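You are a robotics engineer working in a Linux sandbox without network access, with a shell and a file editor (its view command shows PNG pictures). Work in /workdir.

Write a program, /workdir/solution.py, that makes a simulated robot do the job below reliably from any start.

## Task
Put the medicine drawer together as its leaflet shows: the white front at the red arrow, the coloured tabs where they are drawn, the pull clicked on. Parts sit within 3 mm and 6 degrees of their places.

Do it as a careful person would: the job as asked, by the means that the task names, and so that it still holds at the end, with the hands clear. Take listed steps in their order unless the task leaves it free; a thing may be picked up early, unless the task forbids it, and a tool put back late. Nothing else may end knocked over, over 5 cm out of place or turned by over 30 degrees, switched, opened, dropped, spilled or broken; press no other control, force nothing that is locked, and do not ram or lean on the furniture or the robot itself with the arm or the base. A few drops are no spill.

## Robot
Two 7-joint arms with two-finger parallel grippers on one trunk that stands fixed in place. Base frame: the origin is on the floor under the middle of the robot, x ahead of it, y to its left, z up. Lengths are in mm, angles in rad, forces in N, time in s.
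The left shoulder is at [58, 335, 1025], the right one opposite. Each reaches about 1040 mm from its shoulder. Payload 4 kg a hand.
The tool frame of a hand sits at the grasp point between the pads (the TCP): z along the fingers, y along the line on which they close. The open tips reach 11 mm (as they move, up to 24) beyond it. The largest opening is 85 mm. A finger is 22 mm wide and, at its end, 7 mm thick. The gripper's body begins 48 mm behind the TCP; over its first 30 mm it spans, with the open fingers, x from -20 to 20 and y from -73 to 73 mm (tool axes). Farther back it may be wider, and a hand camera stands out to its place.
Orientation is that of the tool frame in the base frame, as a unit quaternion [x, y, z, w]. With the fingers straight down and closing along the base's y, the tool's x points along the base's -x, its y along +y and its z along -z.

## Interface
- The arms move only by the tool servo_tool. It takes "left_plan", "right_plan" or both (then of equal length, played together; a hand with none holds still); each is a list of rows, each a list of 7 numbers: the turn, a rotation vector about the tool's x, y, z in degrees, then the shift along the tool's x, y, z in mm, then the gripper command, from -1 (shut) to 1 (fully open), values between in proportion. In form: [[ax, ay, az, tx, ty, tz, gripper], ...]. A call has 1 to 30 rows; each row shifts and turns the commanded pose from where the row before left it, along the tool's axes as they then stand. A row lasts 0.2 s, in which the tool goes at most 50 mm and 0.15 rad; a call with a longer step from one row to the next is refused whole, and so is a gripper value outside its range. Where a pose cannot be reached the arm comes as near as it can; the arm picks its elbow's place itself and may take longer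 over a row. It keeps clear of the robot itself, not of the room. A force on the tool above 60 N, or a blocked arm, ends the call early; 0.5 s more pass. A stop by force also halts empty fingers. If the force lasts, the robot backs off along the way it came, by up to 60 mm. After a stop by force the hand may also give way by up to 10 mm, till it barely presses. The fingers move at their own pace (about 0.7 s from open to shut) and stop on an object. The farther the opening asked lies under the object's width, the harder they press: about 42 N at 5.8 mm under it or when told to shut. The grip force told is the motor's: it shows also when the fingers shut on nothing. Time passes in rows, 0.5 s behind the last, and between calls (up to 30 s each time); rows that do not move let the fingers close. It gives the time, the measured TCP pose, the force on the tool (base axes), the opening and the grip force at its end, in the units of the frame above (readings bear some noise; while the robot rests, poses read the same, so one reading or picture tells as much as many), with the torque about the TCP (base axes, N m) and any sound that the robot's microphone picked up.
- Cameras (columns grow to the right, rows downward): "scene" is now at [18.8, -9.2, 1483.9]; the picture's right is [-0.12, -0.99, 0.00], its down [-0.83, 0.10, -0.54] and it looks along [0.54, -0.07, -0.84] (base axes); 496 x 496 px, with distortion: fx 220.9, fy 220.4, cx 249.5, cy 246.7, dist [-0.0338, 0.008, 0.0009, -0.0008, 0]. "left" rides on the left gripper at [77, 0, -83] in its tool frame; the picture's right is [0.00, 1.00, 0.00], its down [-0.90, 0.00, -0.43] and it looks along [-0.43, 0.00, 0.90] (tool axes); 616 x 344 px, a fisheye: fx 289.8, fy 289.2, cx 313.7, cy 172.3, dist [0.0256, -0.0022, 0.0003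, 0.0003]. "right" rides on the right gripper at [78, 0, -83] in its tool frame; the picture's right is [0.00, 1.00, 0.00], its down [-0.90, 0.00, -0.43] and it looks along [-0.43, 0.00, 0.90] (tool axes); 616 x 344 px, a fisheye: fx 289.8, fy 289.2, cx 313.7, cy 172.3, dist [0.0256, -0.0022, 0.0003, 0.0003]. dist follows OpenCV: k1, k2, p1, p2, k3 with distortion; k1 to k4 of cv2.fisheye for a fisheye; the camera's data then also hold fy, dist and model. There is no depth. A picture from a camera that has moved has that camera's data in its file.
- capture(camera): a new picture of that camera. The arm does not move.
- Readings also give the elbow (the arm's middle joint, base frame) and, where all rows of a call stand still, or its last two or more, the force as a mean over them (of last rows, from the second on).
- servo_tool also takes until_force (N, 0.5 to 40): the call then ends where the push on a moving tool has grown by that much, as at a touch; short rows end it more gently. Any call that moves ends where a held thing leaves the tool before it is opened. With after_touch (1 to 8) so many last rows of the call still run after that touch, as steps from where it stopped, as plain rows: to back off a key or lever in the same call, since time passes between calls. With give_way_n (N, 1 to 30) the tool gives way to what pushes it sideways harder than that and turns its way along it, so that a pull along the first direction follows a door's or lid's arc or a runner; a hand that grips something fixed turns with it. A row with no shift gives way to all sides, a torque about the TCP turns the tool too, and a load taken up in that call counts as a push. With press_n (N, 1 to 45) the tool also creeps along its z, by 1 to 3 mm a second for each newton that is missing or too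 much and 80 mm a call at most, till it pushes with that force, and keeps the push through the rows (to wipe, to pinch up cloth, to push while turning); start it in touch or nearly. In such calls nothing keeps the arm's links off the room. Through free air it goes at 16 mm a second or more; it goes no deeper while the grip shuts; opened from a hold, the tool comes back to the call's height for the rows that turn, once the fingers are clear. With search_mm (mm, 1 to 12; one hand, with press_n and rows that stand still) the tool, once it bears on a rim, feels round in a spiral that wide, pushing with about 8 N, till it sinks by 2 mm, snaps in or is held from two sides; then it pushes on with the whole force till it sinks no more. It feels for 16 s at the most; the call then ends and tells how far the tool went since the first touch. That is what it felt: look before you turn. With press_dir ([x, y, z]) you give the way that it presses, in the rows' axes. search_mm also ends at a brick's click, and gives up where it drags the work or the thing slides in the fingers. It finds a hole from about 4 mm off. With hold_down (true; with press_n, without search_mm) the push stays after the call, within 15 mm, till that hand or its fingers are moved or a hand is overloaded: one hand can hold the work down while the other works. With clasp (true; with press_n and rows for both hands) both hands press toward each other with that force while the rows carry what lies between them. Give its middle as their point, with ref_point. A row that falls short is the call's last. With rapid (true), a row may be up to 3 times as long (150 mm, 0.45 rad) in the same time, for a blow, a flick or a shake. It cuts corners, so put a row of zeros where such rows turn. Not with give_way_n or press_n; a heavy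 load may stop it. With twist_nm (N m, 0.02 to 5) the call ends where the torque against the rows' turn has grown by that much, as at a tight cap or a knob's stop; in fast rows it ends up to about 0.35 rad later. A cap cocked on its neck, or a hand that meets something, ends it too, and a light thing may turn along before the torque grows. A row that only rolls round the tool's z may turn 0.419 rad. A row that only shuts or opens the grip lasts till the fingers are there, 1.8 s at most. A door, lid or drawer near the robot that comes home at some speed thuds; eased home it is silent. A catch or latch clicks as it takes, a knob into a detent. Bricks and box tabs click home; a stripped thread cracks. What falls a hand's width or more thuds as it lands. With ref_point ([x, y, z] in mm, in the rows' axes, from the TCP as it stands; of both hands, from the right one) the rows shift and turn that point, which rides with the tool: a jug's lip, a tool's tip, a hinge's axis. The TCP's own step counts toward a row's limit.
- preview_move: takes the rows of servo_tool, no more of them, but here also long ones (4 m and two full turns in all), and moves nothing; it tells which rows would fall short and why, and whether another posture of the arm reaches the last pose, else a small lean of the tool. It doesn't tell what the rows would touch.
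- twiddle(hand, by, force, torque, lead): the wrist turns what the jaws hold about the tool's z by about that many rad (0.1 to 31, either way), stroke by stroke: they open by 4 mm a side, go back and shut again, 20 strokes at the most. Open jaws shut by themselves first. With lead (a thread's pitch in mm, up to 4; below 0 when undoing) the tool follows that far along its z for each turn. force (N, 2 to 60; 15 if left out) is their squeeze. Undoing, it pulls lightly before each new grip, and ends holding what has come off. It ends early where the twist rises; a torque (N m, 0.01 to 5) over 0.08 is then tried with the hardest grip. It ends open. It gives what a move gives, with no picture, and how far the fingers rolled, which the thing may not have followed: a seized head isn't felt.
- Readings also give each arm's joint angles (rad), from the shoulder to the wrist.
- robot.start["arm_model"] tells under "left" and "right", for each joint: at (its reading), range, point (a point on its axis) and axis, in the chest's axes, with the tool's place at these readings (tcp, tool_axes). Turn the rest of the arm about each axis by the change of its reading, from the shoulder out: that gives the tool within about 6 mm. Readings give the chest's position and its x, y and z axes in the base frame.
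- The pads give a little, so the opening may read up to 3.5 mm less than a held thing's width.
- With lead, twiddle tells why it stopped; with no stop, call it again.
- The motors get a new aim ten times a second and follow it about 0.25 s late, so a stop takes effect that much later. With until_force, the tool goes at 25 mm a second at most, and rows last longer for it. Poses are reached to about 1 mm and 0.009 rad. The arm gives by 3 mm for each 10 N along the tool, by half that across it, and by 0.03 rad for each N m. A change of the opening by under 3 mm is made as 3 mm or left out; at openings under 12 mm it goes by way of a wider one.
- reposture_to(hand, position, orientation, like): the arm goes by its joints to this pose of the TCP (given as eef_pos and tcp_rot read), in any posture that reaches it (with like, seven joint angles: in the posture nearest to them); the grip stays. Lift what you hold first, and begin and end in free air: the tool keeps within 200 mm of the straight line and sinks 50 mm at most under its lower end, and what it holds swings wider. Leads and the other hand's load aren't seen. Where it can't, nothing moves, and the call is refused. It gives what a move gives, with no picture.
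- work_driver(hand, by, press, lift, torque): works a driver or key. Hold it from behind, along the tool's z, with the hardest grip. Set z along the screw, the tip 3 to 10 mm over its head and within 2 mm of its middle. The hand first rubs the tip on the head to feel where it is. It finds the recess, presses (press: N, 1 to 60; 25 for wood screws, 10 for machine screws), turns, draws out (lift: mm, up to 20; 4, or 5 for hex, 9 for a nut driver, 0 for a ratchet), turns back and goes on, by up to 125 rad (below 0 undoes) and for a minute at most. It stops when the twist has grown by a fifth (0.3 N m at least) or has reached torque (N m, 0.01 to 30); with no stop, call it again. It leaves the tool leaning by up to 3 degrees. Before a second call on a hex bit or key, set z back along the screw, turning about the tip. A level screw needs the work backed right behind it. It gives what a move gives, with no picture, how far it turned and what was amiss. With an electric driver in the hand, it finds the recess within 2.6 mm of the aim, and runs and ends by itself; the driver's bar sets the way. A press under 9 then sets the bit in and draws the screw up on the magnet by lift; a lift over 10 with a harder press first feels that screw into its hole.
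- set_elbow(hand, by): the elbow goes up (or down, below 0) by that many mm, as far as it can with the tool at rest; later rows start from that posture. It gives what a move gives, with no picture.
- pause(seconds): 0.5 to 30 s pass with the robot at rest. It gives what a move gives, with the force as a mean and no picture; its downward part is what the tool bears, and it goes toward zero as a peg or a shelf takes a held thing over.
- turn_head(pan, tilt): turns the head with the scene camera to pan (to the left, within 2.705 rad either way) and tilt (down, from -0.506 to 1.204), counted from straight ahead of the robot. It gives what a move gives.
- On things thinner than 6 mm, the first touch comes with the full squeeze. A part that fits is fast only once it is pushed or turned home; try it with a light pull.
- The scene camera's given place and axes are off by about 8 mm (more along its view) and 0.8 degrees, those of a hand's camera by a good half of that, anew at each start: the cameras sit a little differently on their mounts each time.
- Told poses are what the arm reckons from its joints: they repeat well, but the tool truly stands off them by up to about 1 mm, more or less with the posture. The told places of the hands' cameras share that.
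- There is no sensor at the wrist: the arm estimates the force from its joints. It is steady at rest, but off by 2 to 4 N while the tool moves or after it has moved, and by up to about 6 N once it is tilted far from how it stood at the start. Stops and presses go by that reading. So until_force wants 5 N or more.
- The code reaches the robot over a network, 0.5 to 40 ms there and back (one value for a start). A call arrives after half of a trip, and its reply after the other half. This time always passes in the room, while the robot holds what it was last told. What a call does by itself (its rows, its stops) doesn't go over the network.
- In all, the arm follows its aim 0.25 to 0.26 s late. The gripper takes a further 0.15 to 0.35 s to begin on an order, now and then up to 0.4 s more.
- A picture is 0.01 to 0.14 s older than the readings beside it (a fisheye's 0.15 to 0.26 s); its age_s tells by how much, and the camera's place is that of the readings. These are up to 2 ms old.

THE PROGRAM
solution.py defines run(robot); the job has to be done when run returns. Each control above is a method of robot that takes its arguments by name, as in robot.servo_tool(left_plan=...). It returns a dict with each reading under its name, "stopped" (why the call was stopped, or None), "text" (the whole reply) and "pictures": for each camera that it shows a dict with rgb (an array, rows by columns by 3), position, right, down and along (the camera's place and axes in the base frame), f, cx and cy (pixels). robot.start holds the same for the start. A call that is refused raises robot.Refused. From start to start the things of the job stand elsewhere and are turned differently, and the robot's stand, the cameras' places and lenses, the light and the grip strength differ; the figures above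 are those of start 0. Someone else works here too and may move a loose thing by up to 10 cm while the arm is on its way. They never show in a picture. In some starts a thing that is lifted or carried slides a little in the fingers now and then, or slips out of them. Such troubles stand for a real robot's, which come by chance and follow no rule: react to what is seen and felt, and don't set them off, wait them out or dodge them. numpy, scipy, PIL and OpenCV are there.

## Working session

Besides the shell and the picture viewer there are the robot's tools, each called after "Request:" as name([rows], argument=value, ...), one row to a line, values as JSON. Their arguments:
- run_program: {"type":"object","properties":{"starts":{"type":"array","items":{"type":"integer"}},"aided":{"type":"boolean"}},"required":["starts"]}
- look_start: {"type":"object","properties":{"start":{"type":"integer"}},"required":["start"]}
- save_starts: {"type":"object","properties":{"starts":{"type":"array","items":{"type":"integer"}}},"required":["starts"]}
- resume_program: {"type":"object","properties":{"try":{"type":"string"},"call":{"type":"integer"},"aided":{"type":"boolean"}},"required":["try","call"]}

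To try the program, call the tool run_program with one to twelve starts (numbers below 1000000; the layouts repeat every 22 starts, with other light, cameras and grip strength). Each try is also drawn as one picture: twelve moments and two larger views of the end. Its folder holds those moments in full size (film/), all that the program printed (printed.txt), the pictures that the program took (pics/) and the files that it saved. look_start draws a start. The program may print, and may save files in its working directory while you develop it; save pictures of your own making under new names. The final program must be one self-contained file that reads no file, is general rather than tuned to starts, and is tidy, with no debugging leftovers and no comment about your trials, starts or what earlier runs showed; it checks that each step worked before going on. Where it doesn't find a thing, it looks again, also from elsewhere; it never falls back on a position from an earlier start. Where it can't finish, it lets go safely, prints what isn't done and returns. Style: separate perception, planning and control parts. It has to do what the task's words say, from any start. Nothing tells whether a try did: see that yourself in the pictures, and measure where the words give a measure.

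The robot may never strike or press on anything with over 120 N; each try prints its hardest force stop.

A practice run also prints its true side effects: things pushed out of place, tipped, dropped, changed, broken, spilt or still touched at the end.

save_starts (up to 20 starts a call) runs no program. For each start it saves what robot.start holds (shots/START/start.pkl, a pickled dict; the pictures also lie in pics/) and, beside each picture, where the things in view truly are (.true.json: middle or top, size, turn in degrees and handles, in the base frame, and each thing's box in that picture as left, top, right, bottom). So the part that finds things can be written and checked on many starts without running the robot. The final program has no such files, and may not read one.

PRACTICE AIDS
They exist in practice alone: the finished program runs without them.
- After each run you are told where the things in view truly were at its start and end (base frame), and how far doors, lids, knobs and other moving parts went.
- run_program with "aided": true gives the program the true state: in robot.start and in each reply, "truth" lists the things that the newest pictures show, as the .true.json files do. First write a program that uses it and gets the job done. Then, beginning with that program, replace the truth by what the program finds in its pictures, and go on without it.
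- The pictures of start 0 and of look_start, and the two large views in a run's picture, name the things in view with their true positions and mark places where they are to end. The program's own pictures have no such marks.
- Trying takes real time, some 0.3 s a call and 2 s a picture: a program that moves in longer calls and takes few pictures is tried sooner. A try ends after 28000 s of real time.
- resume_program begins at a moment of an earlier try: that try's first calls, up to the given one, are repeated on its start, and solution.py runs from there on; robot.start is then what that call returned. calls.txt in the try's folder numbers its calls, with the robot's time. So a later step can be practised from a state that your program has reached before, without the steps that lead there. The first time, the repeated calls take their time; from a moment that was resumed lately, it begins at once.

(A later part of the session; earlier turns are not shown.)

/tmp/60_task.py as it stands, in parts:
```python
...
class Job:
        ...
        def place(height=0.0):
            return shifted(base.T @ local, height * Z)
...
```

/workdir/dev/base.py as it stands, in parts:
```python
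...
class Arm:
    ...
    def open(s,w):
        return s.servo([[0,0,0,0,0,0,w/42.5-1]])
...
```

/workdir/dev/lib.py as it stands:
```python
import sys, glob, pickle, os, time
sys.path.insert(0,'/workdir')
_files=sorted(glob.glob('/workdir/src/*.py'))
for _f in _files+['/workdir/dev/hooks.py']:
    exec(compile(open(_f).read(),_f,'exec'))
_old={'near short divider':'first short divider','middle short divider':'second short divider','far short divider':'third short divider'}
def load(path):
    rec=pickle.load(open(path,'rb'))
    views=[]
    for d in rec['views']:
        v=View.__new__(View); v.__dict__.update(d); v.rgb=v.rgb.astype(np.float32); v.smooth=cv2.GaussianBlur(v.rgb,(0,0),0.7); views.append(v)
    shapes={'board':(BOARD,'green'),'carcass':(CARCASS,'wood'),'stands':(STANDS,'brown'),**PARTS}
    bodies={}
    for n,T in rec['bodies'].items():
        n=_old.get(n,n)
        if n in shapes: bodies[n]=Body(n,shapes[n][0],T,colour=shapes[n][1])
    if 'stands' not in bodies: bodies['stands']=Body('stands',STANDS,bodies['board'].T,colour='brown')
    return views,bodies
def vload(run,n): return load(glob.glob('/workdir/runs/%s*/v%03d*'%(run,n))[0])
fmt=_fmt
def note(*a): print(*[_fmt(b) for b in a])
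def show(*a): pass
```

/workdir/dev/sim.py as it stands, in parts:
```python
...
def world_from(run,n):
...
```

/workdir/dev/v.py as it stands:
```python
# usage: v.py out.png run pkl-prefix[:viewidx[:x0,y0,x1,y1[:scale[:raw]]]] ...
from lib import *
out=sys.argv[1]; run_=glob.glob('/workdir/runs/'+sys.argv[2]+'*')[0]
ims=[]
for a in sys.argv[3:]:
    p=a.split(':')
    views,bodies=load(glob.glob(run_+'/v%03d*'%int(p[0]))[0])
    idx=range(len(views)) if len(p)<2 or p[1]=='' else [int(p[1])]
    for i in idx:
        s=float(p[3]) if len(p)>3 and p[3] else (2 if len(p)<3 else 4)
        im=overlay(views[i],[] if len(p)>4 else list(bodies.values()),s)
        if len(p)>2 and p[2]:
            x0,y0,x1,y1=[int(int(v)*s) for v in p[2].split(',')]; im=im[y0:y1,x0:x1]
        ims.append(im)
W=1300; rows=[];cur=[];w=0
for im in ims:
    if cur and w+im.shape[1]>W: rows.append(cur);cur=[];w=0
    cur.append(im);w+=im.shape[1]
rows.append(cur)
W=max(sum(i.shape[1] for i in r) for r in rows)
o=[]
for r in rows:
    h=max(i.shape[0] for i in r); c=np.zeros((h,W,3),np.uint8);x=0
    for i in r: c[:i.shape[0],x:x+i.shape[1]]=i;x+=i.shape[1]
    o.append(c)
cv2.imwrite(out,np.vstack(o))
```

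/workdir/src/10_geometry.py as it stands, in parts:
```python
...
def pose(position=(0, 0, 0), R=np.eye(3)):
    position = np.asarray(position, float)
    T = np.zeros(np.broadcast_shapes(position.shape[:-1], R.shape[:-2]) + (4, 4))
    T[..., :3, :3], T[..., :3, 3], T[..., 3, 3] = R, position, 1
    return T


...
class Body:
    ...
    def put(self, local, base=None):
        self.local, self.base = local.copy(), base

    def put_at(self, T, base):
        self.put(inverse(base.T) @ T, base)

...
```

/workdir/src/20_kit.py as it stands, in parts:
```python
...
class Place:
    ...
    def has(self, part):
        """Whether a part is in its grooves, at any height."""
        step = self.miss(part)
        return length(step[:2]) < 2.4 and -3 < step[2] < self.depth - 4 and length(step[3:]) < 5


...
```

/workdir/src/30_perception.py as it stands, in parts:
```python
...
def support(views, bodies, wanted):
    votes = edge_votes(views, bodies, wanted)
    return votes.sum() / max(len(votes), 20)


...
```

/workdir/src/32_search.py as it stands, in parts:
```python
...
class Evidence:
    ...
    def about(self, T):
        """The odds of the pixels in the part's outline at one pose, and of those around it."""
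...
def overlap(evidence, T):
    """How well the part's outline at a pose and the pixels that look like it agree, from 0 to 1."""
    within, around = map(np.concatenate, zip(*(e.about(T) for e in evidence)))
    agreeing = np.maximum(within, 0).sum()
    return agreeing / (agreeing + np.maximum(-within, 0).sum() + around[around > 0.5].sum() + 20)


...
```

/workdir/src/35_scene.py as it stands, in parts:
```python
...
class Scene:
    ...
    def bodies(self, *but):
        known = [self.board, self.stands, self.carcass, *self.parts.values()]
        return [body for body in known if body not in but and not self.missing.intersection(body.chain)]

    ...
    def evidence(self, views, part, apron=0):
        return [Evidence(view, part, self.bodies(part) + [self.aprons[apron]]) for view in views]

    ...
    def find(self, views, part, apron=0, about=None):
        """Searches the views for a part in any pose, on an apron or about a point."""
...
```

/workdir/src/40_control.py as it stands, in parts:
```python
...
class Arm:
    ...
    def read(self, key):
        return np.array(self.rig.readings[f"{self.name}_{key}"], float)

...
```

Request:
run_program(starts=[2,4,7,8,9,11,14,15,17,19])

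```text
start 2: the program ran to its end; ended at 776 s after 342 calls; force stops 0; side effects: none; picture: runs/023_start2/film.png
truly, at the start (base frame, mm): drawer front middle [560.0, 225.0, 786.0], turned -90.0 degrees; drawer back middle [620.0, 225.0, 776.0], turned 90.0 degrees; long divider middle [680.0, -115.0, 774.0], turned 0.0 degrees; short divider middle [680.0, 225.0, 774.0], turned -90.0 degrees; red index tab middle [680.0, -180.0, 775.0], turned -90.0 degrees; short divider middle [800.0, 225.0, 774.0], turned -90.0 degrees; yellow index tab middle [740.0, -180.0, 775.0], turned -90.0 degrees; short divider middle [740.0, 225.0, 774.0], turned -90.0 degrees; blue index tab middle [800.0, -180.0, 775.0], turned -90.0 degrees; name plate middle [670.0, -248.0, 769.0], turned -90.0 degrees; teal pull middle [580.0, -205.0, 779.0], turned -90.0 degrees; medicine drawer carcass middle [690.0, 20.0, 778.0], turned -90.0 degrees; drawer parts board middle [680.0, 20.0, 760.0], turned -90.0 degrees; folded green t-shirt middle [661.0, -425.0, 771.0], turned -89.0 degrees; plaster pack middle [565.0, 420.0, 748.0], turned -87.0 degrees; folded green t-shirt middle [660.0, -434.0, 750.0], turned -91.0 degrees
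truly, at the end (base frame, mm): drawer front middle [591.0, 18.0, 791.0], turned -89.0 degrees; drawer back middle [792.0, 20.0, 781.0], turned 91.0 degrees; long divider middle [691.0, 19.0, 779.0], turned 0.0 degrees; short divider middle [742.0, 20.0, 779.0], turned -89.0 degrees; red index tab middle [641.0, 55.0, 804.0], turned -89.0 degrees; short divider middle [642.0, 19.0, 779.0], turned -89.0 degrees; yellow index tab middle [692.0, -17.0, 804.0], turned -90.0 degrees; short divider middle [692.0, 19.0, 779.0], turned -89.0 degrees; blue index tab middle [741.0, 57.0, 804.0], turned -90.0 degrees; name plate middle [582.0, 18.0, 809.0], turned -89.0 degrees; teal pull middle [581.0, 18.0, 806.0], turned -89.0 degrees; plaster pack middle [565.0, 420.0, 748.0], turned -87.0 degrees; folded green t-shirt middle [661.0, -425.0, 771.0], turned -89.0 degrees; gauze pack middle [640.0, 415.0, 748.0], turned -94.0 degrees; folded green t-shirt middle [660.0, -434.0, 750.0], turned -91.0 degrees; ointment pack middle [715.0, 420.0, 748.0], turned -88.0 degrees
Try 1 for the name plate: the name plate does not sit in its place.
Try 2 for the name plate: the name plate is not where it seemed to be.
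Try 3 for the name plate: the name plate is not to be found.
Try 4 for the name plate: the name plate is not to be found.
Try 5 for the name plate: the name plate is not to be found.
Try 6 for the name plate: the name plate is not to be found.
Not finished: the name plate is not to be found. Not in place: name plate.

start 4: the program ran to its end; ended at 758 s after 349 calls; force stops 0; side effects: none; picture: runs/023_start4/film.png
truly, at the start (base frame, mm): drawer front middle [560.0, 225.0, 786.0], turned -90.0 degrees; drawer back middle [620.0, 225.0, 776.0], turned 90.0 degrees; long divider middle [680.0, -115.0, 774.0], turned 0.0 degrees; short divider middle [680.0, 225.0, 774.0], turned -90.0 degrees; red index tab middle [680.0, -180.0, 775.0], turned -90.0 degrees; short divider middle [800.0, 225.0, 774.0], turned -90.0 degrees; yellow index tab middle [740.0, -180.0, 775.0], turned -90.0 degrees; short divider middle [740.0, 225.0, 774.0], turned -90.0 degrees; blue index tab middle [800.0, -180.0, 775.0], turned -90.0 degrees; name plate middle [670.0, -248.0, 769.0], turned -90.0 degrees; teal pull middle [549.0, -202.0, 771.0], turned -46.0 degrees; folded green t-shirt middle [661.0, -425.0, 771.0], turned -89.0 degrees; folded green t-shirt middle [660.0, -434.0, 750.0], turned -91.0 degrees; medicine drawer carcass middle [690.0, 20.0, 778.0], turned -90.0 degrees; drawer parts board middle [680.0, 20.0, 760.0], turned -90.0 degrees; plaster pack middle [565.0, 420.0, 748.0], turned -87.0 degrees
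truly, at the end (base frame, mm): drawer front middle [592.0, 19.0, 791.0], turned -90.0 degrees; drawer back middle [792.0, 20.0, 781.0], turned 90.0 degrees; long divider middle [692.0, 19.0, 779.0], turned 0.0 degrees; short divider middle [742.0, 20.0, 779.0], turned -90.0 degrees; red index tab middle [642.0, 55.0, 804.0], turned -89.0 degrees; short divider middle [642.0, 19.0, 779.0], turned -90.0 degrees; yellow index tab middle [693.0, -16.0, 804.0], turned -90.0 degrees; short divider middle [692.0, 19.0, 779.0], turned -90.0 degrees; blue index tab middle [742.0, 56.0, 804.0], turned -90.0 degrees; name plate middle [583.0, 19.0, 809.0], turned -89.0 degrees; teal pull middle [582.0, 19.0, 806.0], turned -89.0 degrees; plaster pack middle [565.0, 420.0, 748.0], turned -87.0 degrees; folded green t-shirt middle [661.0, -425.0, 771.0], turned -89.0 degrees; gauze pack middle [640.0, 415.0, 748.0], turned -94.0 degrees; folded green t-shirt middle [660.0, -434.0, 750.0], turned -91.0 degrees; ointment pack middle [715.0, 420.0, 748.0], turned -88.0 degrees
Try 1 for the name plate: the name plate does not sit in its place.
Try 2 for the name plate: the name plate is not to be found.
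Try 3 for the name plate: the name plate is not where it seemed to be.
Try 4 for the name plate: the name plate is not to be found.
Try 5 for the name plate: the name plate is not to be found.
Try 6 for the name plate: there is no way to hold the name plate.
Not finished: there is no way to hold the name plate. Not in place: name plate.

start 7: the program ran to its end; ended at 406 s after 264 calls; force stops 0; side effects: none; picture: runs/023_start7/film.png
truly, at the start (base frame, mm): drawer front middle [560.0, 225.0, 786.0], turned -90.0 degrees; drawer back middle [620.0, 225.0, 776.0], turned 90.0 degrees; long divider middle [680.0, -115.0, 774.0], turned 0.0 degrees; short divider middle [680.0, 225.0, 774.0], turned -90.0 degrees; red index tab middle [680.0, -180.0, 775.0], turned -90.0 degrees; short divider middle [800.0, 225.0, 774.0], turned -90.0 degrees; yellow index tab middle [740.0, -180.0, 775.0], turned -90.0 degrees; short divider middle [740.0, 225.0, 774.0], turned -90.0 degrees; blue index tab middle [800.0, -180.0, 775.0], turned -90.0 degrees; name plate middle [670.0, -248.0, 769.0], turned -90.0 degrees; teal pull middle [580.0, -205.0, 779.0], turned -90.0 degrees; medicine drawer carcass middle [690.0, 20.0, 778.0], turned -90.0 degrees; drawer parts board middle [680.0, 20.0, 760.0], turned -90.0 degrees; folded green t-shirt middle [661.0, -425.0, 771.0], turned -89.0 degrees; folded green t-shirt middle [660.0, -434.0, 750.0], turned -91.0 degrees; plaster pack middle [565.0, 420.0, 748.0], turned -87.0 degrees
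truly, at the end (base frame, mm): drawer front middle [591.0, 19.0, 791.0], turned -90.0 degrees; drawer back middle [791.0, 20.0, 781.0], turned 90.0 degrees; long divider middle [691.0, 19.0, 779.0], turned 0.0 degrees; short divider middle [741.0, 20.0, 779.0], turned -90.0 degrees; red index tab middle [641.0, 55.0, 804.0], turned -89.0 degrees; short divider middle [641.0, 19.0, 779.0], turned -90.0 degrees; yellow index tab middle [692.0, -16.0, 804.0], turned -90.0 degrees; short divider middle [691.0, 19.0, 779.0], turned -90.0 degrees; blue index tab middle [740.0, 56.0, 804.0], turned -90.0 degrees; name plate middle [582.0, 18.0, 809.0], turned -89.0 degrees; teal pull middle [581.0, 19.0, 806.0], turned -89.0 degrees; plaster pack middle [565.0, 420.0, 748.0], turned -87.0 degrees; folded green t-shirt middle [661.0, -425.0, 771.0], turned -89.0 degrees; gauze pack middle [640.0, 415.0, 748.0], turned -94.0 degrees; folded green t-shirt middle [660.0, -434.0, 750.0], turned -91.0 degrees; ointment pack middle [715.0, 420.0, 748.0], turned -88.0 degrees
The drawer is put together.

start 8: the program ran to its end; ended at 424 s after 277 calls; force stops 0; side effects: none; picture: runs/023_start8/film.png
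truly, at the start (base frame, mm): drawer front middle [560.0, 225.0, 786.0], turned -90.0 degrees; drawer back middle [620.0, 225.0, 776.0], turned 90.0 degrees; long divider middle [680.0, -115.0, 774.0], turned 0.0 degrees; short divider middle [680.0, 225.0, 774.0], turned -90.0 degrees; red index tab middle [680.0, -180.0, 775.0], turned -90.0 degrees; short divider middle [800.0, 225.0, 774.0], turned -90.0 degrees; yellow index tab middle [740.0, -180.0, 775.0], turned -90.0 degrees; short divider middle [740.0, 225.0, 774.0], turned -90.0 degrees; blue index tab middle [800.0, -180.0, 775.0], turned -90.0 degrees; name plate middle [670.0, -248.0, 769.0], turned -90.0 degrees; teal pull middle [580.0, -205.0, 779.0], turned -90.0 degrees; folded green t-shirt middle [661.0, -425.0, 771.0], turned -89.0 degrees; folded green t-shirt middle [660.0, -434.0, 750.0], turned -91.0 degrees; medicine drawer carcass middle [690.0, 20.0, 778.0], turned -90.0 degrees; drawer parts board middle [680.0, 20.0, 760.0], turned -90.0 degrees
truly, at the end (base frame, mm): drawer front middle [591.0, 20.0, 791.0], turned -90.0 degrees; drawer back middle [791.0, 20.0, 781.0], turned 90.0 degrees; long divider middle [691.0, 20.0, 779.0], turned 0.0 degrees; short divider middle [741.0, 20.0, 779.0], turned -90.0 degrees; red index tab middle [641.0, 56.0, 804.0], turned -89.0 degrees; short divider middle [641.0, 19.0, 779.0], turned -90.0 degrees; yellow index tab middle [691.0, -16.0, 804.0], turned -90.0 degrees; short divider middle [691.0, 19.0, 779.0], turned -90.0 degrees; blue index tab middle [741.0, 57.0, 804.0], turned -90.0 degrees; name plate middle [581.0, 19.0, 809.0], turned -90.0 degrees; teal pull middle [580.0, 20.0, 806.0], turned -90.0 degrees; plaster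 pack middle [565.0, 420.0, 748.0], turned -87.0 degrees; folded green t-shirt middle [661.0, -425.0, 771.0], turned -89.0 degrees; gauze pack middle [640.0, 415.0, 748.0], turned -94.0 degrees; folded green t-shirt middle [660.0, -434.0, 750.0], turned -91.0 degrees; ointment pack middle [715.0, 420.0, 748.0], turned -88.0 degrees
The drawer is put together.

start 9: the program ran to its end; ended at 493 s after 280 calls; force stops 0; side effects: none; picture: runs/023_start9/film.png
truly, at the start (base frame, mm): drawer front middle [560.0, 275.0, 786.0], turned -90.0 degrees; drawer back middle [620.0, 275.0, 776.0], turned 90.0 degrees; long divider middle [680.0, -65.0, 774.0], turned 0.0 degrees; short divider middle [680.0, 275.0, 774.0], turned -90.0 degrees; red index tab middle [680.0, -130.0, 775.0], turned -90.0 degrees; short divider middle [800.0, 275.0, 774.0], turned -90.0 degrees; yellow index tab middle [740.0, -130.0, 775.0], turned -90.0 degrees; short divider middle [740.0, 275.0, 774.0], turned -90.0 degrees; blue index tab middle [800.0, -130.0, 775.0], turned -90.0 degrees; name plate middle [670.0, -198.0, 769.0], turned -90.0 degrees; teal pull middle [604.0, -115.0, 776.0], turned 94.0 degrees; folded green t-shirt middle [661.0, -375.0, 771.0], turned -89.0 degrees; folded green t-shirt middle [660.0, -384.0, 750.0], turned -91.0 degrees; medicine drawer carcass middle [690.0, 70.0, 778.0], turned -90.0 degrees; drawer parts board middle [680.0, 70.0, 760.0], turned -90.0 degrees; plaster pack middle [565.0, 470.0, 748.0], turned -87.0 degrees
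truly, at the end (base frame, mm): drawer front middle [590.0, 71.0, 791.0], turned -90.0 degrees; drawer back middle [791.0, 70.0, 781.0], turned 90.0 degrees; long divider middle [690.0, 70.0, 779.0], turned 0.0 degrees; short divider middle [741.0, 70.0, 779.0], turned -90.0 degrees; red index tab middle [641.0, 107.0, 804.0], turned -90.0 degrees; short divider middle [641.0, 70.0, 779.0], turned -90.0 degrees; yellow index tab middle [690.0, 34.0, 804.0], turned -90.0 degrees; short divider middle [690.0, 70.0, 779.0], turned -90.0 degrees; blue index tab middle [741.0, 107.0, 804.0], turned -91.0 degrees; name plate middle [581.0, 70.0, 809.0], turned -90.0 degrees; teal pull middle [580.0, 71.0, 806.0], turned -90.0 degrees; plaster pack middle [565.0, 470.0, 748.0], turned -87.0 degrees; folded green t-shirt middle [661.0, -375.0, 771.0], turned -89.0 degrees; gauze pack middle [640.0, 465.0, 748.0], turned -94.0 degrees; folded green t-shirt middle [660.0, -384.0, 750.0], turned -91.0 degrees; ointment pack middle [715.0, 470.0, 748.0], turned -88.0 degrees
The drawer is put together.

start 11: the program ran to its end; ended at 475 s after 283 calls; force stops 0; side effects: none; picture: runs/023_start11/film.png
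truly, at the start (base frame, mm): drawer front middle [560.0, 225.0, 786.0], turned -90.0 degrees; drawer back middle [620.0, 225.0, 776.0], turned 90.0 degrees; long divider middle [680.0, -115.0, 774.0], turned 0.0 degrees; short divider middle [680.0, 225.0, 774.0], turned -90.0 degrees; red index tab middle [680.0, -180.0, 775.0], turned -90.0 degrees; short divider middle [800.0, 225.0, 774.0], turned -90.0 degrees; yellow index tab middle [740.0, -180.0, 775.0], turned -90.0 degrees; short divider middle [740.0, 225.0, 774.0], turned -90.0 degrees; blue index tab middle [800.0, -180.0, 775.0], turned -90.0 degrees; name plate middle [670.0, -248.0, 769.0], turned -90.0 degrees; teal pull middle [562.0, -169.0, 771.0], turned 78.0 degrees; medicine drawer carcass middle [690.0, 20.0, 778.0], turned -90.0 degrees; drawer parts board middle [680.0, 20.0, 760.0], turned -90.0 degrees; folded green t-shirt middle [661.0, -425.0, 771.0], turned -89.0 degrees; plaster pack middle [565.0, 420.0, 748.0], turned -87.0 degrees; folded green t-shirt middle [660.0, -434.0, 750.0], turned -91.0 degrees
truly, at the end (base frame, mm): drawer front middle [590.0, 20.0, 791.0], turned -90.0 degrees; drawer back middle [791.0, 20.0, 781.0], turned 90.0 degrees; long divider middle [691.0, 20.0, 779.0], turned 0.0 degrees; short divider middle [741.0, 20.0, 779.0], turned -90.0 degrees; red index tab middle [641.0, 55.0, 804.0], turned -89.0 degrees; short divider middle [641.0, 20.0, 779.0], turned -90.0 degrees; yellow index tab middle [691.0, -16.0, 804.0], turned -90.0 degrees; short divider middle [691.0, 20.0, 779.0], turned -90.0 degrees; blue index tab middle [741.0, 57.0, 804.0], turned -90.0 degrees; name plate middle [581.0, 19.0, 809.0], turned -90.0 degrees; teal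 pull middle [580.0, 20.0, 806.0], turned -90.0 degrees; plaster pack middle [565.0, 420.0, 748.0], turned -87.0 degrees; folded green t-shirt middle [661.0, -425.0, 771.0], turned -89.0 degrees; gauze pack middle [640.0, 415.0, 748.0], turned -94.0 degrees; folded green t-shirt middle [660.0, -434.0, 750.0], turned -91.0 degrees; ointment pack middle [715.0, 420.0, 748.0], turned -88.0 degrees
The drawer is put together.

start 14: the program ran to its end; ended at 469 s after 293 calls; force stops 0; side effects: none; picture: runs/023_start14/film.png
truly, at the start (base frame, mm): drawer front middle [560.0, 225.0, 786.0], turned -90.0 degrees; drawer back middle [620.0, 225.0, 776.0], turned 90.0 degrees; long divider middle [680.0, -115.0, 774.0], turned 0.0 degrees; short divider middle [680.0, 225.0, 774.0], turned -90.0 degrees; red index tab middle [680.0, -180.0, 775.0], turned -90.0 degrees; short divider middle [800.0, 225.0, 774.0], turned -90.0 degrees; yellow index tab middle [740.0, -180.0, 775.0], turned -90.0 degrees; short divider middle [740.0, 225.0, 774.0], turned -90.0 degrees; blue index tab middle [800.0, -180.0, 775.0], turned -90.0 degrees; name plate middle [670.0, -248.0, 769.0], turned -90.0 degrees; teal pull middle [563.0, -165.0, 771.0], turned 82.0 degrees; folded green t-shirt middle [661.0, -425.0, 771.0], turned -89.0 degrees; folded green t-shirt middle [660.0, -434.0, 750.0], turned -91.0 degrees; medicine drawer carcass middle [690.0, 20.0, 778.0], turned -90.0 degrees; drawer parts board middle [680.0, 20.0, 760.0], turned -90.0 degrees
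truly, at the end (base frame, mm): drawer front middle [591.0, 20.0, 791.0], turned -90.0 degrees; drawer back middle [791.0, 19.0, 781.0], turned 90.0 degrees; long divider middle [691.0, 19.0, 779.0], turned 0.0 degrees; short divider middle [741.0, 20.0, 779.0], turned -90.0 degrees; red index tab middle [641.0, 56.0, 804.0], turned -89.0 degrees; short divider middle [641.0, 19.0, 779.0], turned -90.0 degrees; yellow index tab middle [692.0, -17.0, 804.0], turned -90.0 degrees; short divider middle [691.0, 19.0, 779.0], turned -90.0 degrees; blue index tab middle [741.0, 55.0, 804.0], turned -91.0 degrees; name plate middle [582.0, 20.0, 809.0], turned -90.0 degrees; teal pull middle [581.0, 20.0, 806.0], turned -90.0 degrees; plaster pack middle [565.0, 420.0, 748.0], turned -87.0 degrees; folded green t-shirt middle [661.0, -425.0, 771.0], turned -89.0 degrees; gauze pack middle [640.0, 415.0, 748.0], turned -94.0 degrees; folded green t-shirt middle [660.0, -434.0, 750.0], turned -91.0 degrees; ointment pack middle [715.0, 420.0, 748.0], turned -88.0 degrees
The drawer is put together.

start 15: the program ran to its end; ended at 714 s after 330 calls; force stops 0; side effects: none; picture: runs/023_start15/film.png
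truly, at the start (base frame, mm): drawer front middle [560.0, 175.0, 786.0], turned -90.0 degrees; drawer back middle [620.0, 175.0, 776.0], turned 90.0 degrees; long divider middle [680.0, -165.0, 774.0], turned 0.0 degrees; short divider middle [680.0, 175.0, 774.0], turned -90.0 degrees; red index tab middle [680.0, -230.0, 775.0], turned -90.0 degrees; short divider middle [800.0, 175.0, 774.0], turned -90.0 degrees; yellow index tab middle [740.0, -230.0, 775.0], turned -90.0 degrees; short divider middle [740.0, 175.0, 774.0], turned -90.0 degrees; blue index tab middle [800.0, -230.0, 775.0], turned -90.0 degrees; name plate middle [670.0, -298.0, 769.0], turned -90.0 degrees; teal pull middle [580.0, -255.0, 779.0], turned -90.0 degrees; plaster pack middle [565.0, 370.0, 748.0], turned -87.0 degrees; folded green t-shirt middle [661.0, -475.0, 771.0], turned -89.0 degrees; gauze pack middle [640.0, 365.0, 748.0], turned -94.0 degrees; folded green t-shirt middle [660.0, -484.0, 750.0], turned -91.0 degrees; medicine drawer carcass middle [690.0, -30.0, 778.0], turned -90.0 degrees
truly, at the end (base frame, mm): drawer front middle [592.0, -29.0, 791.0], turned -90.0 degrees; drawer back middle [792.0, -30.0, 781.0], turned 90.0 degrees; long divider middle [692.0, -29.0, 779.0], turned 0.0 degrees; short divider middle [742.0, -29.0, 779.0], turned -90.0 degrees; red index tab middle [642.0, 7.0, 804.0], turned -90.0 degrees; short divider middle [642.0, -29.0, 779.0], turned -90.0 degrees; yellow index tab middle [691.0, -65.0, 804.0], turned -91.0 degrees; short divider middle [691.0, -29.0, 779.0], turned -90.0 degrees; blue index tab middle [741.0, 7.0, 804.0], turned -91.0 degrees; name plate middle [583.0, -29.0, 809.0], turned -90.0 degrees; teal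 pull middle [582.0, -29.0, 806.0], turned -90.0 degrees; plaster pack middle [565.0, 370.0, 748.0], turned -87.0 degrees; folded green t-shirt middle [661.0, -475.0, 771.0], turned -89.0 degrees; gauze pack middle [640.0, 365.0, 748.0], turned -94.0 degrees; folded green t-shirt middle [660.0, -484.0, 750.0], turned -91.0 degrees; ointment pack middle [715.0, 370.0, 748.0], turned -88.0 degrees
Try 1 for the name plate: the name plate does not sit in its place.
Try 2 for the name plate: the name plate is not to be found.
Try 3 for the name plate: the name plate is not to be found.
Try 4 for the name plate: there is no way to hold the name plate.
Try 5 for the name plate: the name plate is not where it seemed to be.
Try 6 for the name plate: the name plate is not to be found.
Not finished: the name plate is not to be found. Not in place: name plate.

start 17: the program ran to its end; ended at 499 s after 290 calls; force stops 0; side effects: none; picture: runs/023_start17/film.png
truly, at the start (base frame, mm): drawer front middle [560.0, 125.0, 786.0], turned -90.0 degrees; drawer back middle [620.0, 125.0, 776.0], turned 90.0 degrees; long divider middle [680.0, -215.0, 774.0], turned 0.0 degrees; short divider middle [680.0, 125.0, 774.0], turned -90.0 degrees; red index tab middle [680.0, -280.0, 775.0], turned -90.0 degrees; short divider middle [800.0, 125.0, 774.0], turned -90.0 degrees; yellow index tab middle [740.0, -280.0, 775.0], turned -90.0 degrees; short divider middle [740.0, 125.0, 774.0], turned -90.0 degrees; blue index tab middle [800.0, -280.0, 775.0], turned -90.0 degrees; name plate middle [670.0, -348.0, 769.0], turned -90.0 degrees; teal pull middle [565.0, -284.0, 776.0], turned -121.0 degrees; medicine drawer carcass middle [690.0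, -80.0, 778.0], turned -90.0 degrees; drawer parts board middle [680.0, -80.0, 760.0], turned -90.0 degrees; folded green t-shirt middle [661.0, -525.0, 771.0], turned -89.0 degrees; folded green t-shirt middle [660.0, -534.0, 750.0], turned -91.0 degrees; plaster pack middle [565.0, 320.0, 748.0], turned -87.0 degrees
truly, at the end (base frame, mm): drawer front middle [592.0, -79.0, 791.0], turned -90.0 degrees; drawer back middle [793.0, -80.0, 781.0], turned 90.0 degrees; long divider middle [693.0, -79.0, 779.0], turned 0.0 degrees; short divider middle [743.0, -79.0, 779.0], turned -90.0 degrees; red index tab middle [643.0, -43.0, 804.0], turned -89.0 degrees; short divider middle [643.0, -79.0, 779.0], turned -90.0 degrees; yellow index tab middle [693.0, -115.0, 804.0], turned -90.0 degrees; short divider middle [693.0, -79.0, 779.0], turned -90.0 degrees; blue index tab middle [743.0, -44.0, 804.0], turned -91.0 degrees; name plate middle [583.0, -79.0, 809.0], turned -90.0 degrees; teal pull middle [582.0, -79.0, 806.0], turned -90.0 degrees; plaster pack middle [565.0, 320.0, 748.0], turned -87.0 degrees; folded green t-shirt middle [661.0, -525.0, 771.0], turned -89.0 degrees; gauze pack middle [640.0, 315.0, 748.0], turned -94.0 degrees; folded green t-shirt middle [660.0, -534.0, 750.0], turned -91.0 degrees; ointment pack middle [715.0, 320.0, 748.0], turned -88.0 degrees
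The drawer is put together.

start 19: the program ran to its end; ended at 775 s after 340 calls; force stops 0; side effects: none; picture: runs/023_start19/film.png
truly, at the start (base frame, mm): drawer front middle [560.0, 225.0, 786.0], turned -90.0 degrees; drawer back middle [620.0, 225.0, 776.0], turned 90.0 degrees; long divider middle [680.0, -115.0, 774.0], turned 0.0 degrees; short divider middle [680.0, 225.0, 774.0], turned -90.0 degrees; red index tab middle [680.0, -180.0, 775.0], turned -90.0 degrees; short divider middle [800.0, 225.0, 774.0], turned -90.0 degrees; yellow index tab middle [740.0, -180.0, 775.0], turned -90.0 degrees; short divider middle [740.0, 225.0, 774.0], turned -90.0 degrees; blue index tab middle [800.0, -180.0, 775.0], turned -90.0 degrees; name plate middle [670.0, -248.0, 769.0], turned -90.0 degrees; teal pull middle [552.0, -167.0, 771.0], turned -143.0 degrees; medicine drawer carcass middle [690.0, 20.0, 778.0], turned -90.0 degrees; drawer parts board middle [680.0, 20.0, 760.0], turned -90.0 degrees; folded green t-shirt middle [661.0, -425.0, 771.0], turned -89.0 degrees; folded green t-shirt middle [660.0, -434.0, 750.0], turned -91.0 degrees; plaster pack middle [565.0, 420.0, 748.0], turned -87.0 degrees
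truly, at the end (base frame, mm): drawer front middle [592.0, 17.0, 791.0], turned -89.0 degrees; drawer back middle [792.0, 19.0, 781.0], turned 91.0 degrees; long divider middle [692.0, 18.0, 779.0], turned 1.0 degrees; short divider middle [742.0, 19.0, 779.0], turned -89.0 degrees; red index tab middle [642.0, 54.0, 804.0], turned -88.0 degrees; short divider middle [642.0, 17.0, 779.0], turned -89.0 degrees; yellow index tab middle [693.0, -18.0, 804.0], turned -89.0 degrees; short divider middle [692.0, 18.0, 779.0], turned -89.0 degrees; blue index tab middle [742.0, 55.0, 804.0], turned -90.0 degrees; name plate middle [582.0, 17.0, 809.0], turned -89.0 degrees; teal pull middle [581.0, 17.0, 806.0], turned -89.0 degrees; plaster pack middle [565.0, 420.0, 748.0], turned -87.0 degrees; folded green t-shirt middle [661.0, -425.0, 771.0], turned -89.0 degrees; gauze pack middle [640.0, 415.0, 748.0], turned -94.0 degrees; folded green t-shirt middle [660.0, -434.0, 750.0], turned -91.0 degrees; ointment pack middle [715.0, 420.0, 748.0], turned -88.0 degrees
Try 1 for the name plate: the name plate does not sit in its place.
Try 2 for the name plate: the name plate is not to be found.
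Try 3 for the name plate: the name plate is not to be found.
Try 4 for the name plate: the name plate is not to be found.
Try 5 for the name plate: the name plate is not to be found.
Try 6 for the name plate: the name plate is not to be found.
Not finished: the name plate is not to be found. Not in place: name plate.
```

```bash
cd /workdir
for s in 2 4 15 19 7 8 9 11 14 17; do echo "== $s"; awk '/PICK name plate/{p=1} p' runs/023_start$s/log.txt | grep -E "lowered|SEATED|in place|PUSH|press|FIND|CHECK" | head -6 | cut -c1-130; done; grep -h -E "arrow|REFUSED|DROP|NOT THERE|follow|CHECK" runs/023*/log.txt | cut -c8-110 | sort | uniq -c | sort -rn | head -40
```

```text
== 2
 406.1 lowered [0.44 -0.61 7.75 -0.27 0.14 -0.29] [-0.60 1.90 -2.60]
 408.5 in place [0.66 0.74 0.63]
 408.5 SEATED name plate 0.74 [-0.38 -0.12 4.16 0.11 -0.79 0.04]
 408.5 PUSH l w0.0 tip[0.00 0.00 39.00] z[0.00 0.00 -1.00] x[-0.00 -1.00 0.00]
 420.4 press 15 [-4.10 0.90 16.20] [585.50 19.30 850.60]
 421.8 in place [0.36 0.77]
== 4
 417.7 lowered [-0.01 0.12 6.71 -0.06 0.09 0.02] [0.70 -2.00 2.80]
 420.1 in place [0.89 0.91 0.85]
 420.1 SEATED name plate 0.91 [-0.31 0.08 3.72 -0.08 -0.58 -0.09]
 420.1 PUSH l w0.0 tip[0.00 0.00 39.00] z[0.00 0.00 -1.00] x[-0.00 -1.00 0.00]
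 432.0 press 15 [-5.10 3.90 14.70] [585.10 19.70 850.50]
 433.3 in place [0.35 0.69]
== 15
 387.3 lowered [-0.05 -0.09 8.01 0.09 0.06 0.13] [-0.20 0.30 0.00]
 389.8 in place [0.87 0.89 0.87]
 389.8 SEATED name plate 0.89 [-0.30 -0.77 4.30 -0.23 -0.66 -0.02]
 389.8 PUSH r w0.0 tip[0.00 0.00 39.00] z[0.00 0.00 -1.00] x[0.00 1.00 0.00]
 396.8 press 15 [-3.50 -2.00 15.30] [584.60 -30.20 850.80]
 398.1 in place [0.90 0.93]
== 19
 435.7 lowered [-0.51 -0.54 7.89 -0.03 -0.13 0.05] [-0.40 1.00 1.50]
 438.1 in place [0.77 0.79 0.73]
 438.1 SEATED name plate 0.79 [-0.36 -0.07 4.11 0.12 -0.76 -0.01]
 438.1 PUSH l w0.0 tip[0.00 0.00 39.00] z[0.00 0.00 -1.00] x[-0.00 -1.00 0.00]
 450.0 press 15 [-2.50 3.20 14.50] [585.00 17.00 850.90]
 451.3 in place [0.35 0.35]
== 7
 366.0 lowered [-0.65 -0.12 6.37 0.08 -0.22 -0.01] [-0.30 -0.50 1.80]
 368.4 in place [0.87 0.88 0.86]
 368.4 SEATED name plate 0.88 [-0.38 -0.80 4.15 0.01 -0.65 0.04]
 368.4 PUSH l w0.0 tip[0.00 0.00 39.00] z[0.00 0.00 -1.00] x[-0.00 -1.00 0.00]
 380.3 press 15 [-2.40 3.60 14.50] [584.50 20.30 850.50]
 381.6 in place [1.00 0.98]
== 8
 382.7 lowered [-0.25 0.33 7.54 -0.10 -0.13 -0.16] [1.40 0.50 2.30]
 385.2 in place [0.84 0.85 0.78]
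 385.2 SEATED name plate 0.85 [-0.42 -0.38 4.11 0.08 -0.67 0.15]
 385.2 PUSH l w0.0 tip[0.00 0.00 39.00] z[0.00 0.00 -1.00] x[-0.00 -1.00 0.00]
 397.2 press 15 [-2.00 3.70 15.90] [584.80 19.40 850.10]
 398.5 in place [0.98 0.94]
== 9
 455.6 lowered [-0.26 0.16 9.08 -0.01 0.11 0.36] [0.60 -0.50 1.90]
 458.0 in place [0.82 0.89 0.81]
 458.0 SEATED name plate 0.89 [-0.25 -0.32 3.89 -0.02 -0.62 0.04]
 458.0 PUSH r w0.0 tip[0.00 0.00 39.00] z[0.00 0.00 -1.00] x[0.00 1.00 0.00]
 465.4 press 15 [-2.00 -3.60 15.30] [583.20 70.20 849.60]
 466.7 in place [0.94 0.93]
== 11
 430.8 lowered [-0.06 -0.67 6.76 -0.08 -0.09 -0.04] [0.40 -1.20 0.30]
 433.2 in place [0.60 0.69 0.70]
 433.2 SEATED name plate 0.70 [-0.31 -0.79 5.91 -0.10 -0.63 0.06]
 433.2 PUSH r w0.0 tip[0.00 0.00 39.00] z[0.00 0.00 -1.00] x[0.00 1.00 0.00]
 440.6 press 15 [-2.00 -2.00 14.90] [584.20 19.70 850.60]
 441.9 in place [0.75 0.76 0.65]
== 14
 417.3 lowered [-0.02 0.04 13.44 0.19 -0.10 -0.39] [-1.10 -0.90 1.20]
 427.8 lowered [0.34 -0.01 13.80 -0.38 -0.23 -0.26] [-2.00 -1.70 1.90]
 442.3 lowered [0.18 0.00 1.22 0.33 0.17 0.05] [-0.70 -1.30 3.30]
 444.8 in place [0.91]
 444.8 SEATED name plate 0.91 [-0.21 0.19 -0.81 -0.16 -0.59 0.17]
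 459.2 CHECK FAILED name plate
== 17
 463.7 lowered [-0.34 0.37 9.01 0.35 -0.02 -0.34] [-0.30 -0.20 0.00]
 466.1 in place [0.63 0.69 0.51]
 466.1 SEATED name plate 0.69 [0.06 -0.27 4.02 -0.02 0.10 0.11]
 466.1 PUSH r w0.0 tip[0.00 0.00 39.00] z[0.00 0.00 -1.00] x[0.00 1.00 0.00]
 473.0 press 15 [-2.80 -1.00 14.60] [586.00 -79.40 850.90]
 474.3 in place [0.76 0.73]
      6 CHECK FAILED name plate
      2 arrow [1.25 0.03]
      1 follow carcass 0.55 0.43 [6.06 -3.94 -0.00 -0.00 0.00 1.93]
      1 follow carcass 0.55 0.43 [5.98 -3.89 -0.00 -0.00 0.00 1.89]
      1 follow carcass 0.55 0.37 [4.65 -2.32 0.00 0.00 -0.00 0.93]
      1 arrow [1.27 0.04]
      1 arrow [1.25 0.04]
      1 arrow [1.23 0.05]
      1 arrow [1.21 0.03]
      1 arrow [1.20 0.04]
      1 arrow [1.20 0.03]
      1 arrow [1.16 0.03]
      1 arrow [1.14 0.04]
```

```bash
cd /workdir && for s in 2 4 15 19 7 8 9 11 17; do awk '/PICK name plate/{p=1} p' runs/023_start$s/log.txt | grep -A1 -E "SEATED" | grep -v PUSH | sed -n '3,6p' | tr '\n' ' '| cut -c1-130; echo; done; n=$(awk '/PICK name plate/{p=1} p' runs/023_start2/log.txt | grep -o 'v[0-9]*_done' | sed -n 2p | tr -dc 0-9); m=$(awk '/PICK name plate/{p=1} p' runs/023_start15/log.txt | grep -o 'v[0-9]*_done' | sed -n 2p | tr -dc 0-9);  echo $n $m; cd dev; python3 v.py ../pics/a.png 023_start2 $n::210,90,410,260:3.2;  python3 v.py ../pics/b.png 023_start15 $m::210,90,410,260:3.2; python3 -c "
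import cv2,numpy as np
cv2.imwrite('../pics/a.png',np.vstack([cv2.imread('../pics/a.png'),cv2.imread('../pics/b.png')]))"
```

```text
--  421.8 SEATED name plate 0.77 [-0.41 0.67 3.55 0.18 -1.08 -0.12]  421.8   [v049_done] -- 

--  433.3 SEATED name plate 0.69 [-0.43 0.17 4.15 -0.02 -0.88 -0.09]  433.3   [v050_done] -- 

--  398.1 SEATED name plate 0.93 [-0.31 -0.24 4.30 -0.03 -0.61 0.09]  398.1   [v048_done] -- 

--  451.3 SEATED name plate 0.35 [-0.05 0.20 -0.25 -0.08 -0.10 0.02]  451.3   [v051_done] 

--  381.6 SEATED name plate 1.00 [-0.35 -0.78 -0.16 -0.09 -0.71 -0.08]  381.6   [v047_done] 

--  398.5 SEATED name plate 0.98 [0.04 0.62 0.07 -0.33 0.14 0.08]  398.5   [v051_done] 

--  466.7 SEATED name plate 0.94 [-0.13 -0.38 -0.33 0.12 -0.50 -0.04]  466.7   [v050_done] 

--  441.9 SEATED name plate 0.76 [0.28 -1.05 3.66 -0.15 0.71 -0.09]  441.9   [v050_done] -- 

--  474.3 SEATED name plate 0.76 [-0.23 0.28 -0.58 -0.17 -0.61 -0.00]  474.3   [v051_done] 

049 048
```

View /workdir/pics/a.png

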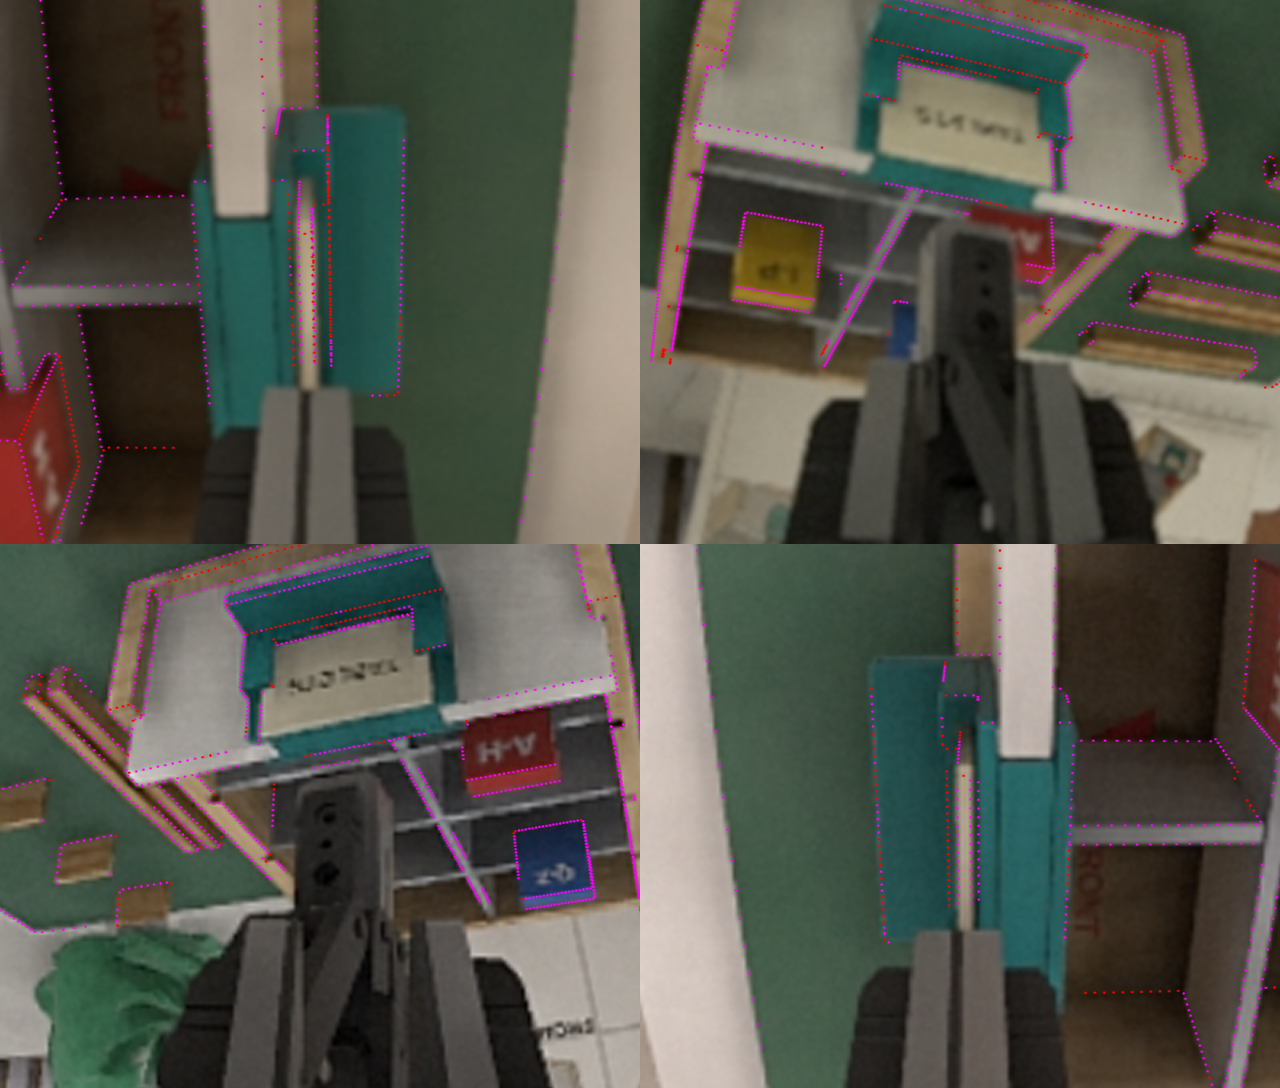

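```bash
cd /workdir
cat > dev/t14.py <<'E'
from sim import *
import lib,re
lib.note=lambda *a:0
from multiprocessing import Pool
def job(run):
    log=open(glob.glob('/workdir/runs/'+run)[0]+'/log.txt').read(); out=[]
    ns=[(m[0],int(m[1])) for m in re.findall(r'SEATED (pull|name plate).*\n.*\[v(\d+)_done',log)][:4]
    for name,n in ns:
        rig,S,pl,views=world_from(run,n); P=S.parts; p=P['name plate']; place=pl['name plate']
        for k,q in P.items():
            if q is not p: q.put_at(q.T,S.carcass)
        S.missing.clear(); r=[]
        p.put(place.local,place.base)
        ev=S.evidence(views,p,1)
        for h in (0,4):
            p.put(place.local@pose(h*Z),place.base)
            r+=[support(views,S.bodies(),[p]),overlap(ev,p.T),sum(e.about(p.T)[0].sum() for e in ev),np.concatenate([e.about(p.T)[0] for e in ev]).mean()]
        out.append('%s %-5s %s'%(run,name[:5],fmt(r)))
    return out
for o in Pool(8).map(job,['023_start%d'%s for s in (2,4,7,8,9,11,14,15,17,19)]): print('\n'.join(o))
E
nproc; cd dev; OMP_NUM_THREADS=1 python3 t14.py
```

```text
2
023_start2 pull  [0.02 0.00 -1029.31 -0.87 0.17 0.00 -1133.31 -0.88]
023_start2 name  [0.30 0.83 1519.23 0.84 0.44 0.80 1442.70 0.75]
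023_start2 name  [0.02 0.93 1518.44 0.84 0.44 0.84 1334.08 0.67]
023_start2 name  [0.16 0.92 1480.39 0.84 0.45 0.84 1302.67 0.67]
023_start4 pull  [0.09 0.00 -1354.24 -0.88 0.21 0.00 -1446.01 -0.89]
023_start4 name  [0.17 0.89 1645.72 0.88 0.45 0.86 1577.15 0.81]
023_start4 name  [0.33 0.95 1510.39 0.88 0.58 0.87 1349.60 0.72]
023_start4 name  [0.33 0.95 1552.16 0.88 0.52 0.86 1380.65 0.71]
023_start7 pull  [0.07 0.00 -1516.08 -0.94 0.18 0.00 -1602.14 -0.94]
023_start7 name  [0.19 0.85 1587.42 0.84 0.38 0.84 1543.59 0.78]
023_start7 name  [0.26 0.93 1489.16 0.86 0.63 0.84 1322.04 0.69]
023_start8 pull  [0.00 0.00 -1552.52 -0.86 0.28 0.00 -1630.65 -0.86]
023_start8 name  [0.05 0.83 1519.33 0.83 0.36 0.82 1475.36 0.76]
023_start8 name  [0.68 0.87 1391.14 0.76 0.80 0.77 1172.39 0.58]
023_start9 pull  [0.04 0.02 -634.47 -0.83 0.16 0.02 -745.99 -0.84]
023_start9 name  [0.17 0.92 2991.97 0.88 0.19 0.88 2804.97 0.78]
023_start9 name  [0.27 0.95 2851.04 0.87 0.19 0.84 2456.49 0.67]
023_start11 pull  [0.04 0.00 -1713.08 -0.90 0.20 0.00 -1836.44 -0.90]
023_start11 name  [0.02 0.82 1733.30 0.84 0.38 0.79 1655.47 0.76]
023_start11 name  [0.11 0.89 1601.53 0.84 0.56 0.81 1408.96 0.66]
023_start11 name  [0.04 0.80 1463.63 0.77 0.47 0.72 1234.36 0.59]
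023_start14 pull  [0.08 0.00 -1327.01 -0.85 0.15 0.00 -1396.77 -0.85]
023_start14 name  [0.19 0.94 1756.53 0.91 0.55 0.89 1665.46 0.84]
023_start15 pull  [0.03 0.00 -1311.70 -0.93 0.16 0.00 -1426.93 -0.93]
023_start15 name  [0.31 0.84 1549.61 0.83 0.44 0.83 1511.33 0.77]
023_start15 name  [0.30 0.90 1398.48 0.84 0.62 0.81 1227.87 0.67]
023_start15 name  [0.29 0.89 1413.51 0.84 0.64 0.82 1255.41 0.68]
023_start17 pull  [0.05 0.00 -1445.97 -0.92 0.05 0.00 -1608.20 -0.91]
023_start17 name  [0.53 0.90 1685.80 0.89 0.62 0.87 1618.89 0.81]
023_start17 name  [0.25 0.93 1551.85 0.89 0.64 0.87 1415.74 0.74]
023_start19 pull  [0.00 0.00 -842.85 -0.86 0.26 0.00 -888.85 -0.87]
023_start19 name  [0.20 0.86 1525.89 0.87 0.51 0.83 1465.07 0.80]
023_start19 name  [0.35 0.92 1454.55 0.85 0.57 0.83 1274.72 0.67]
```

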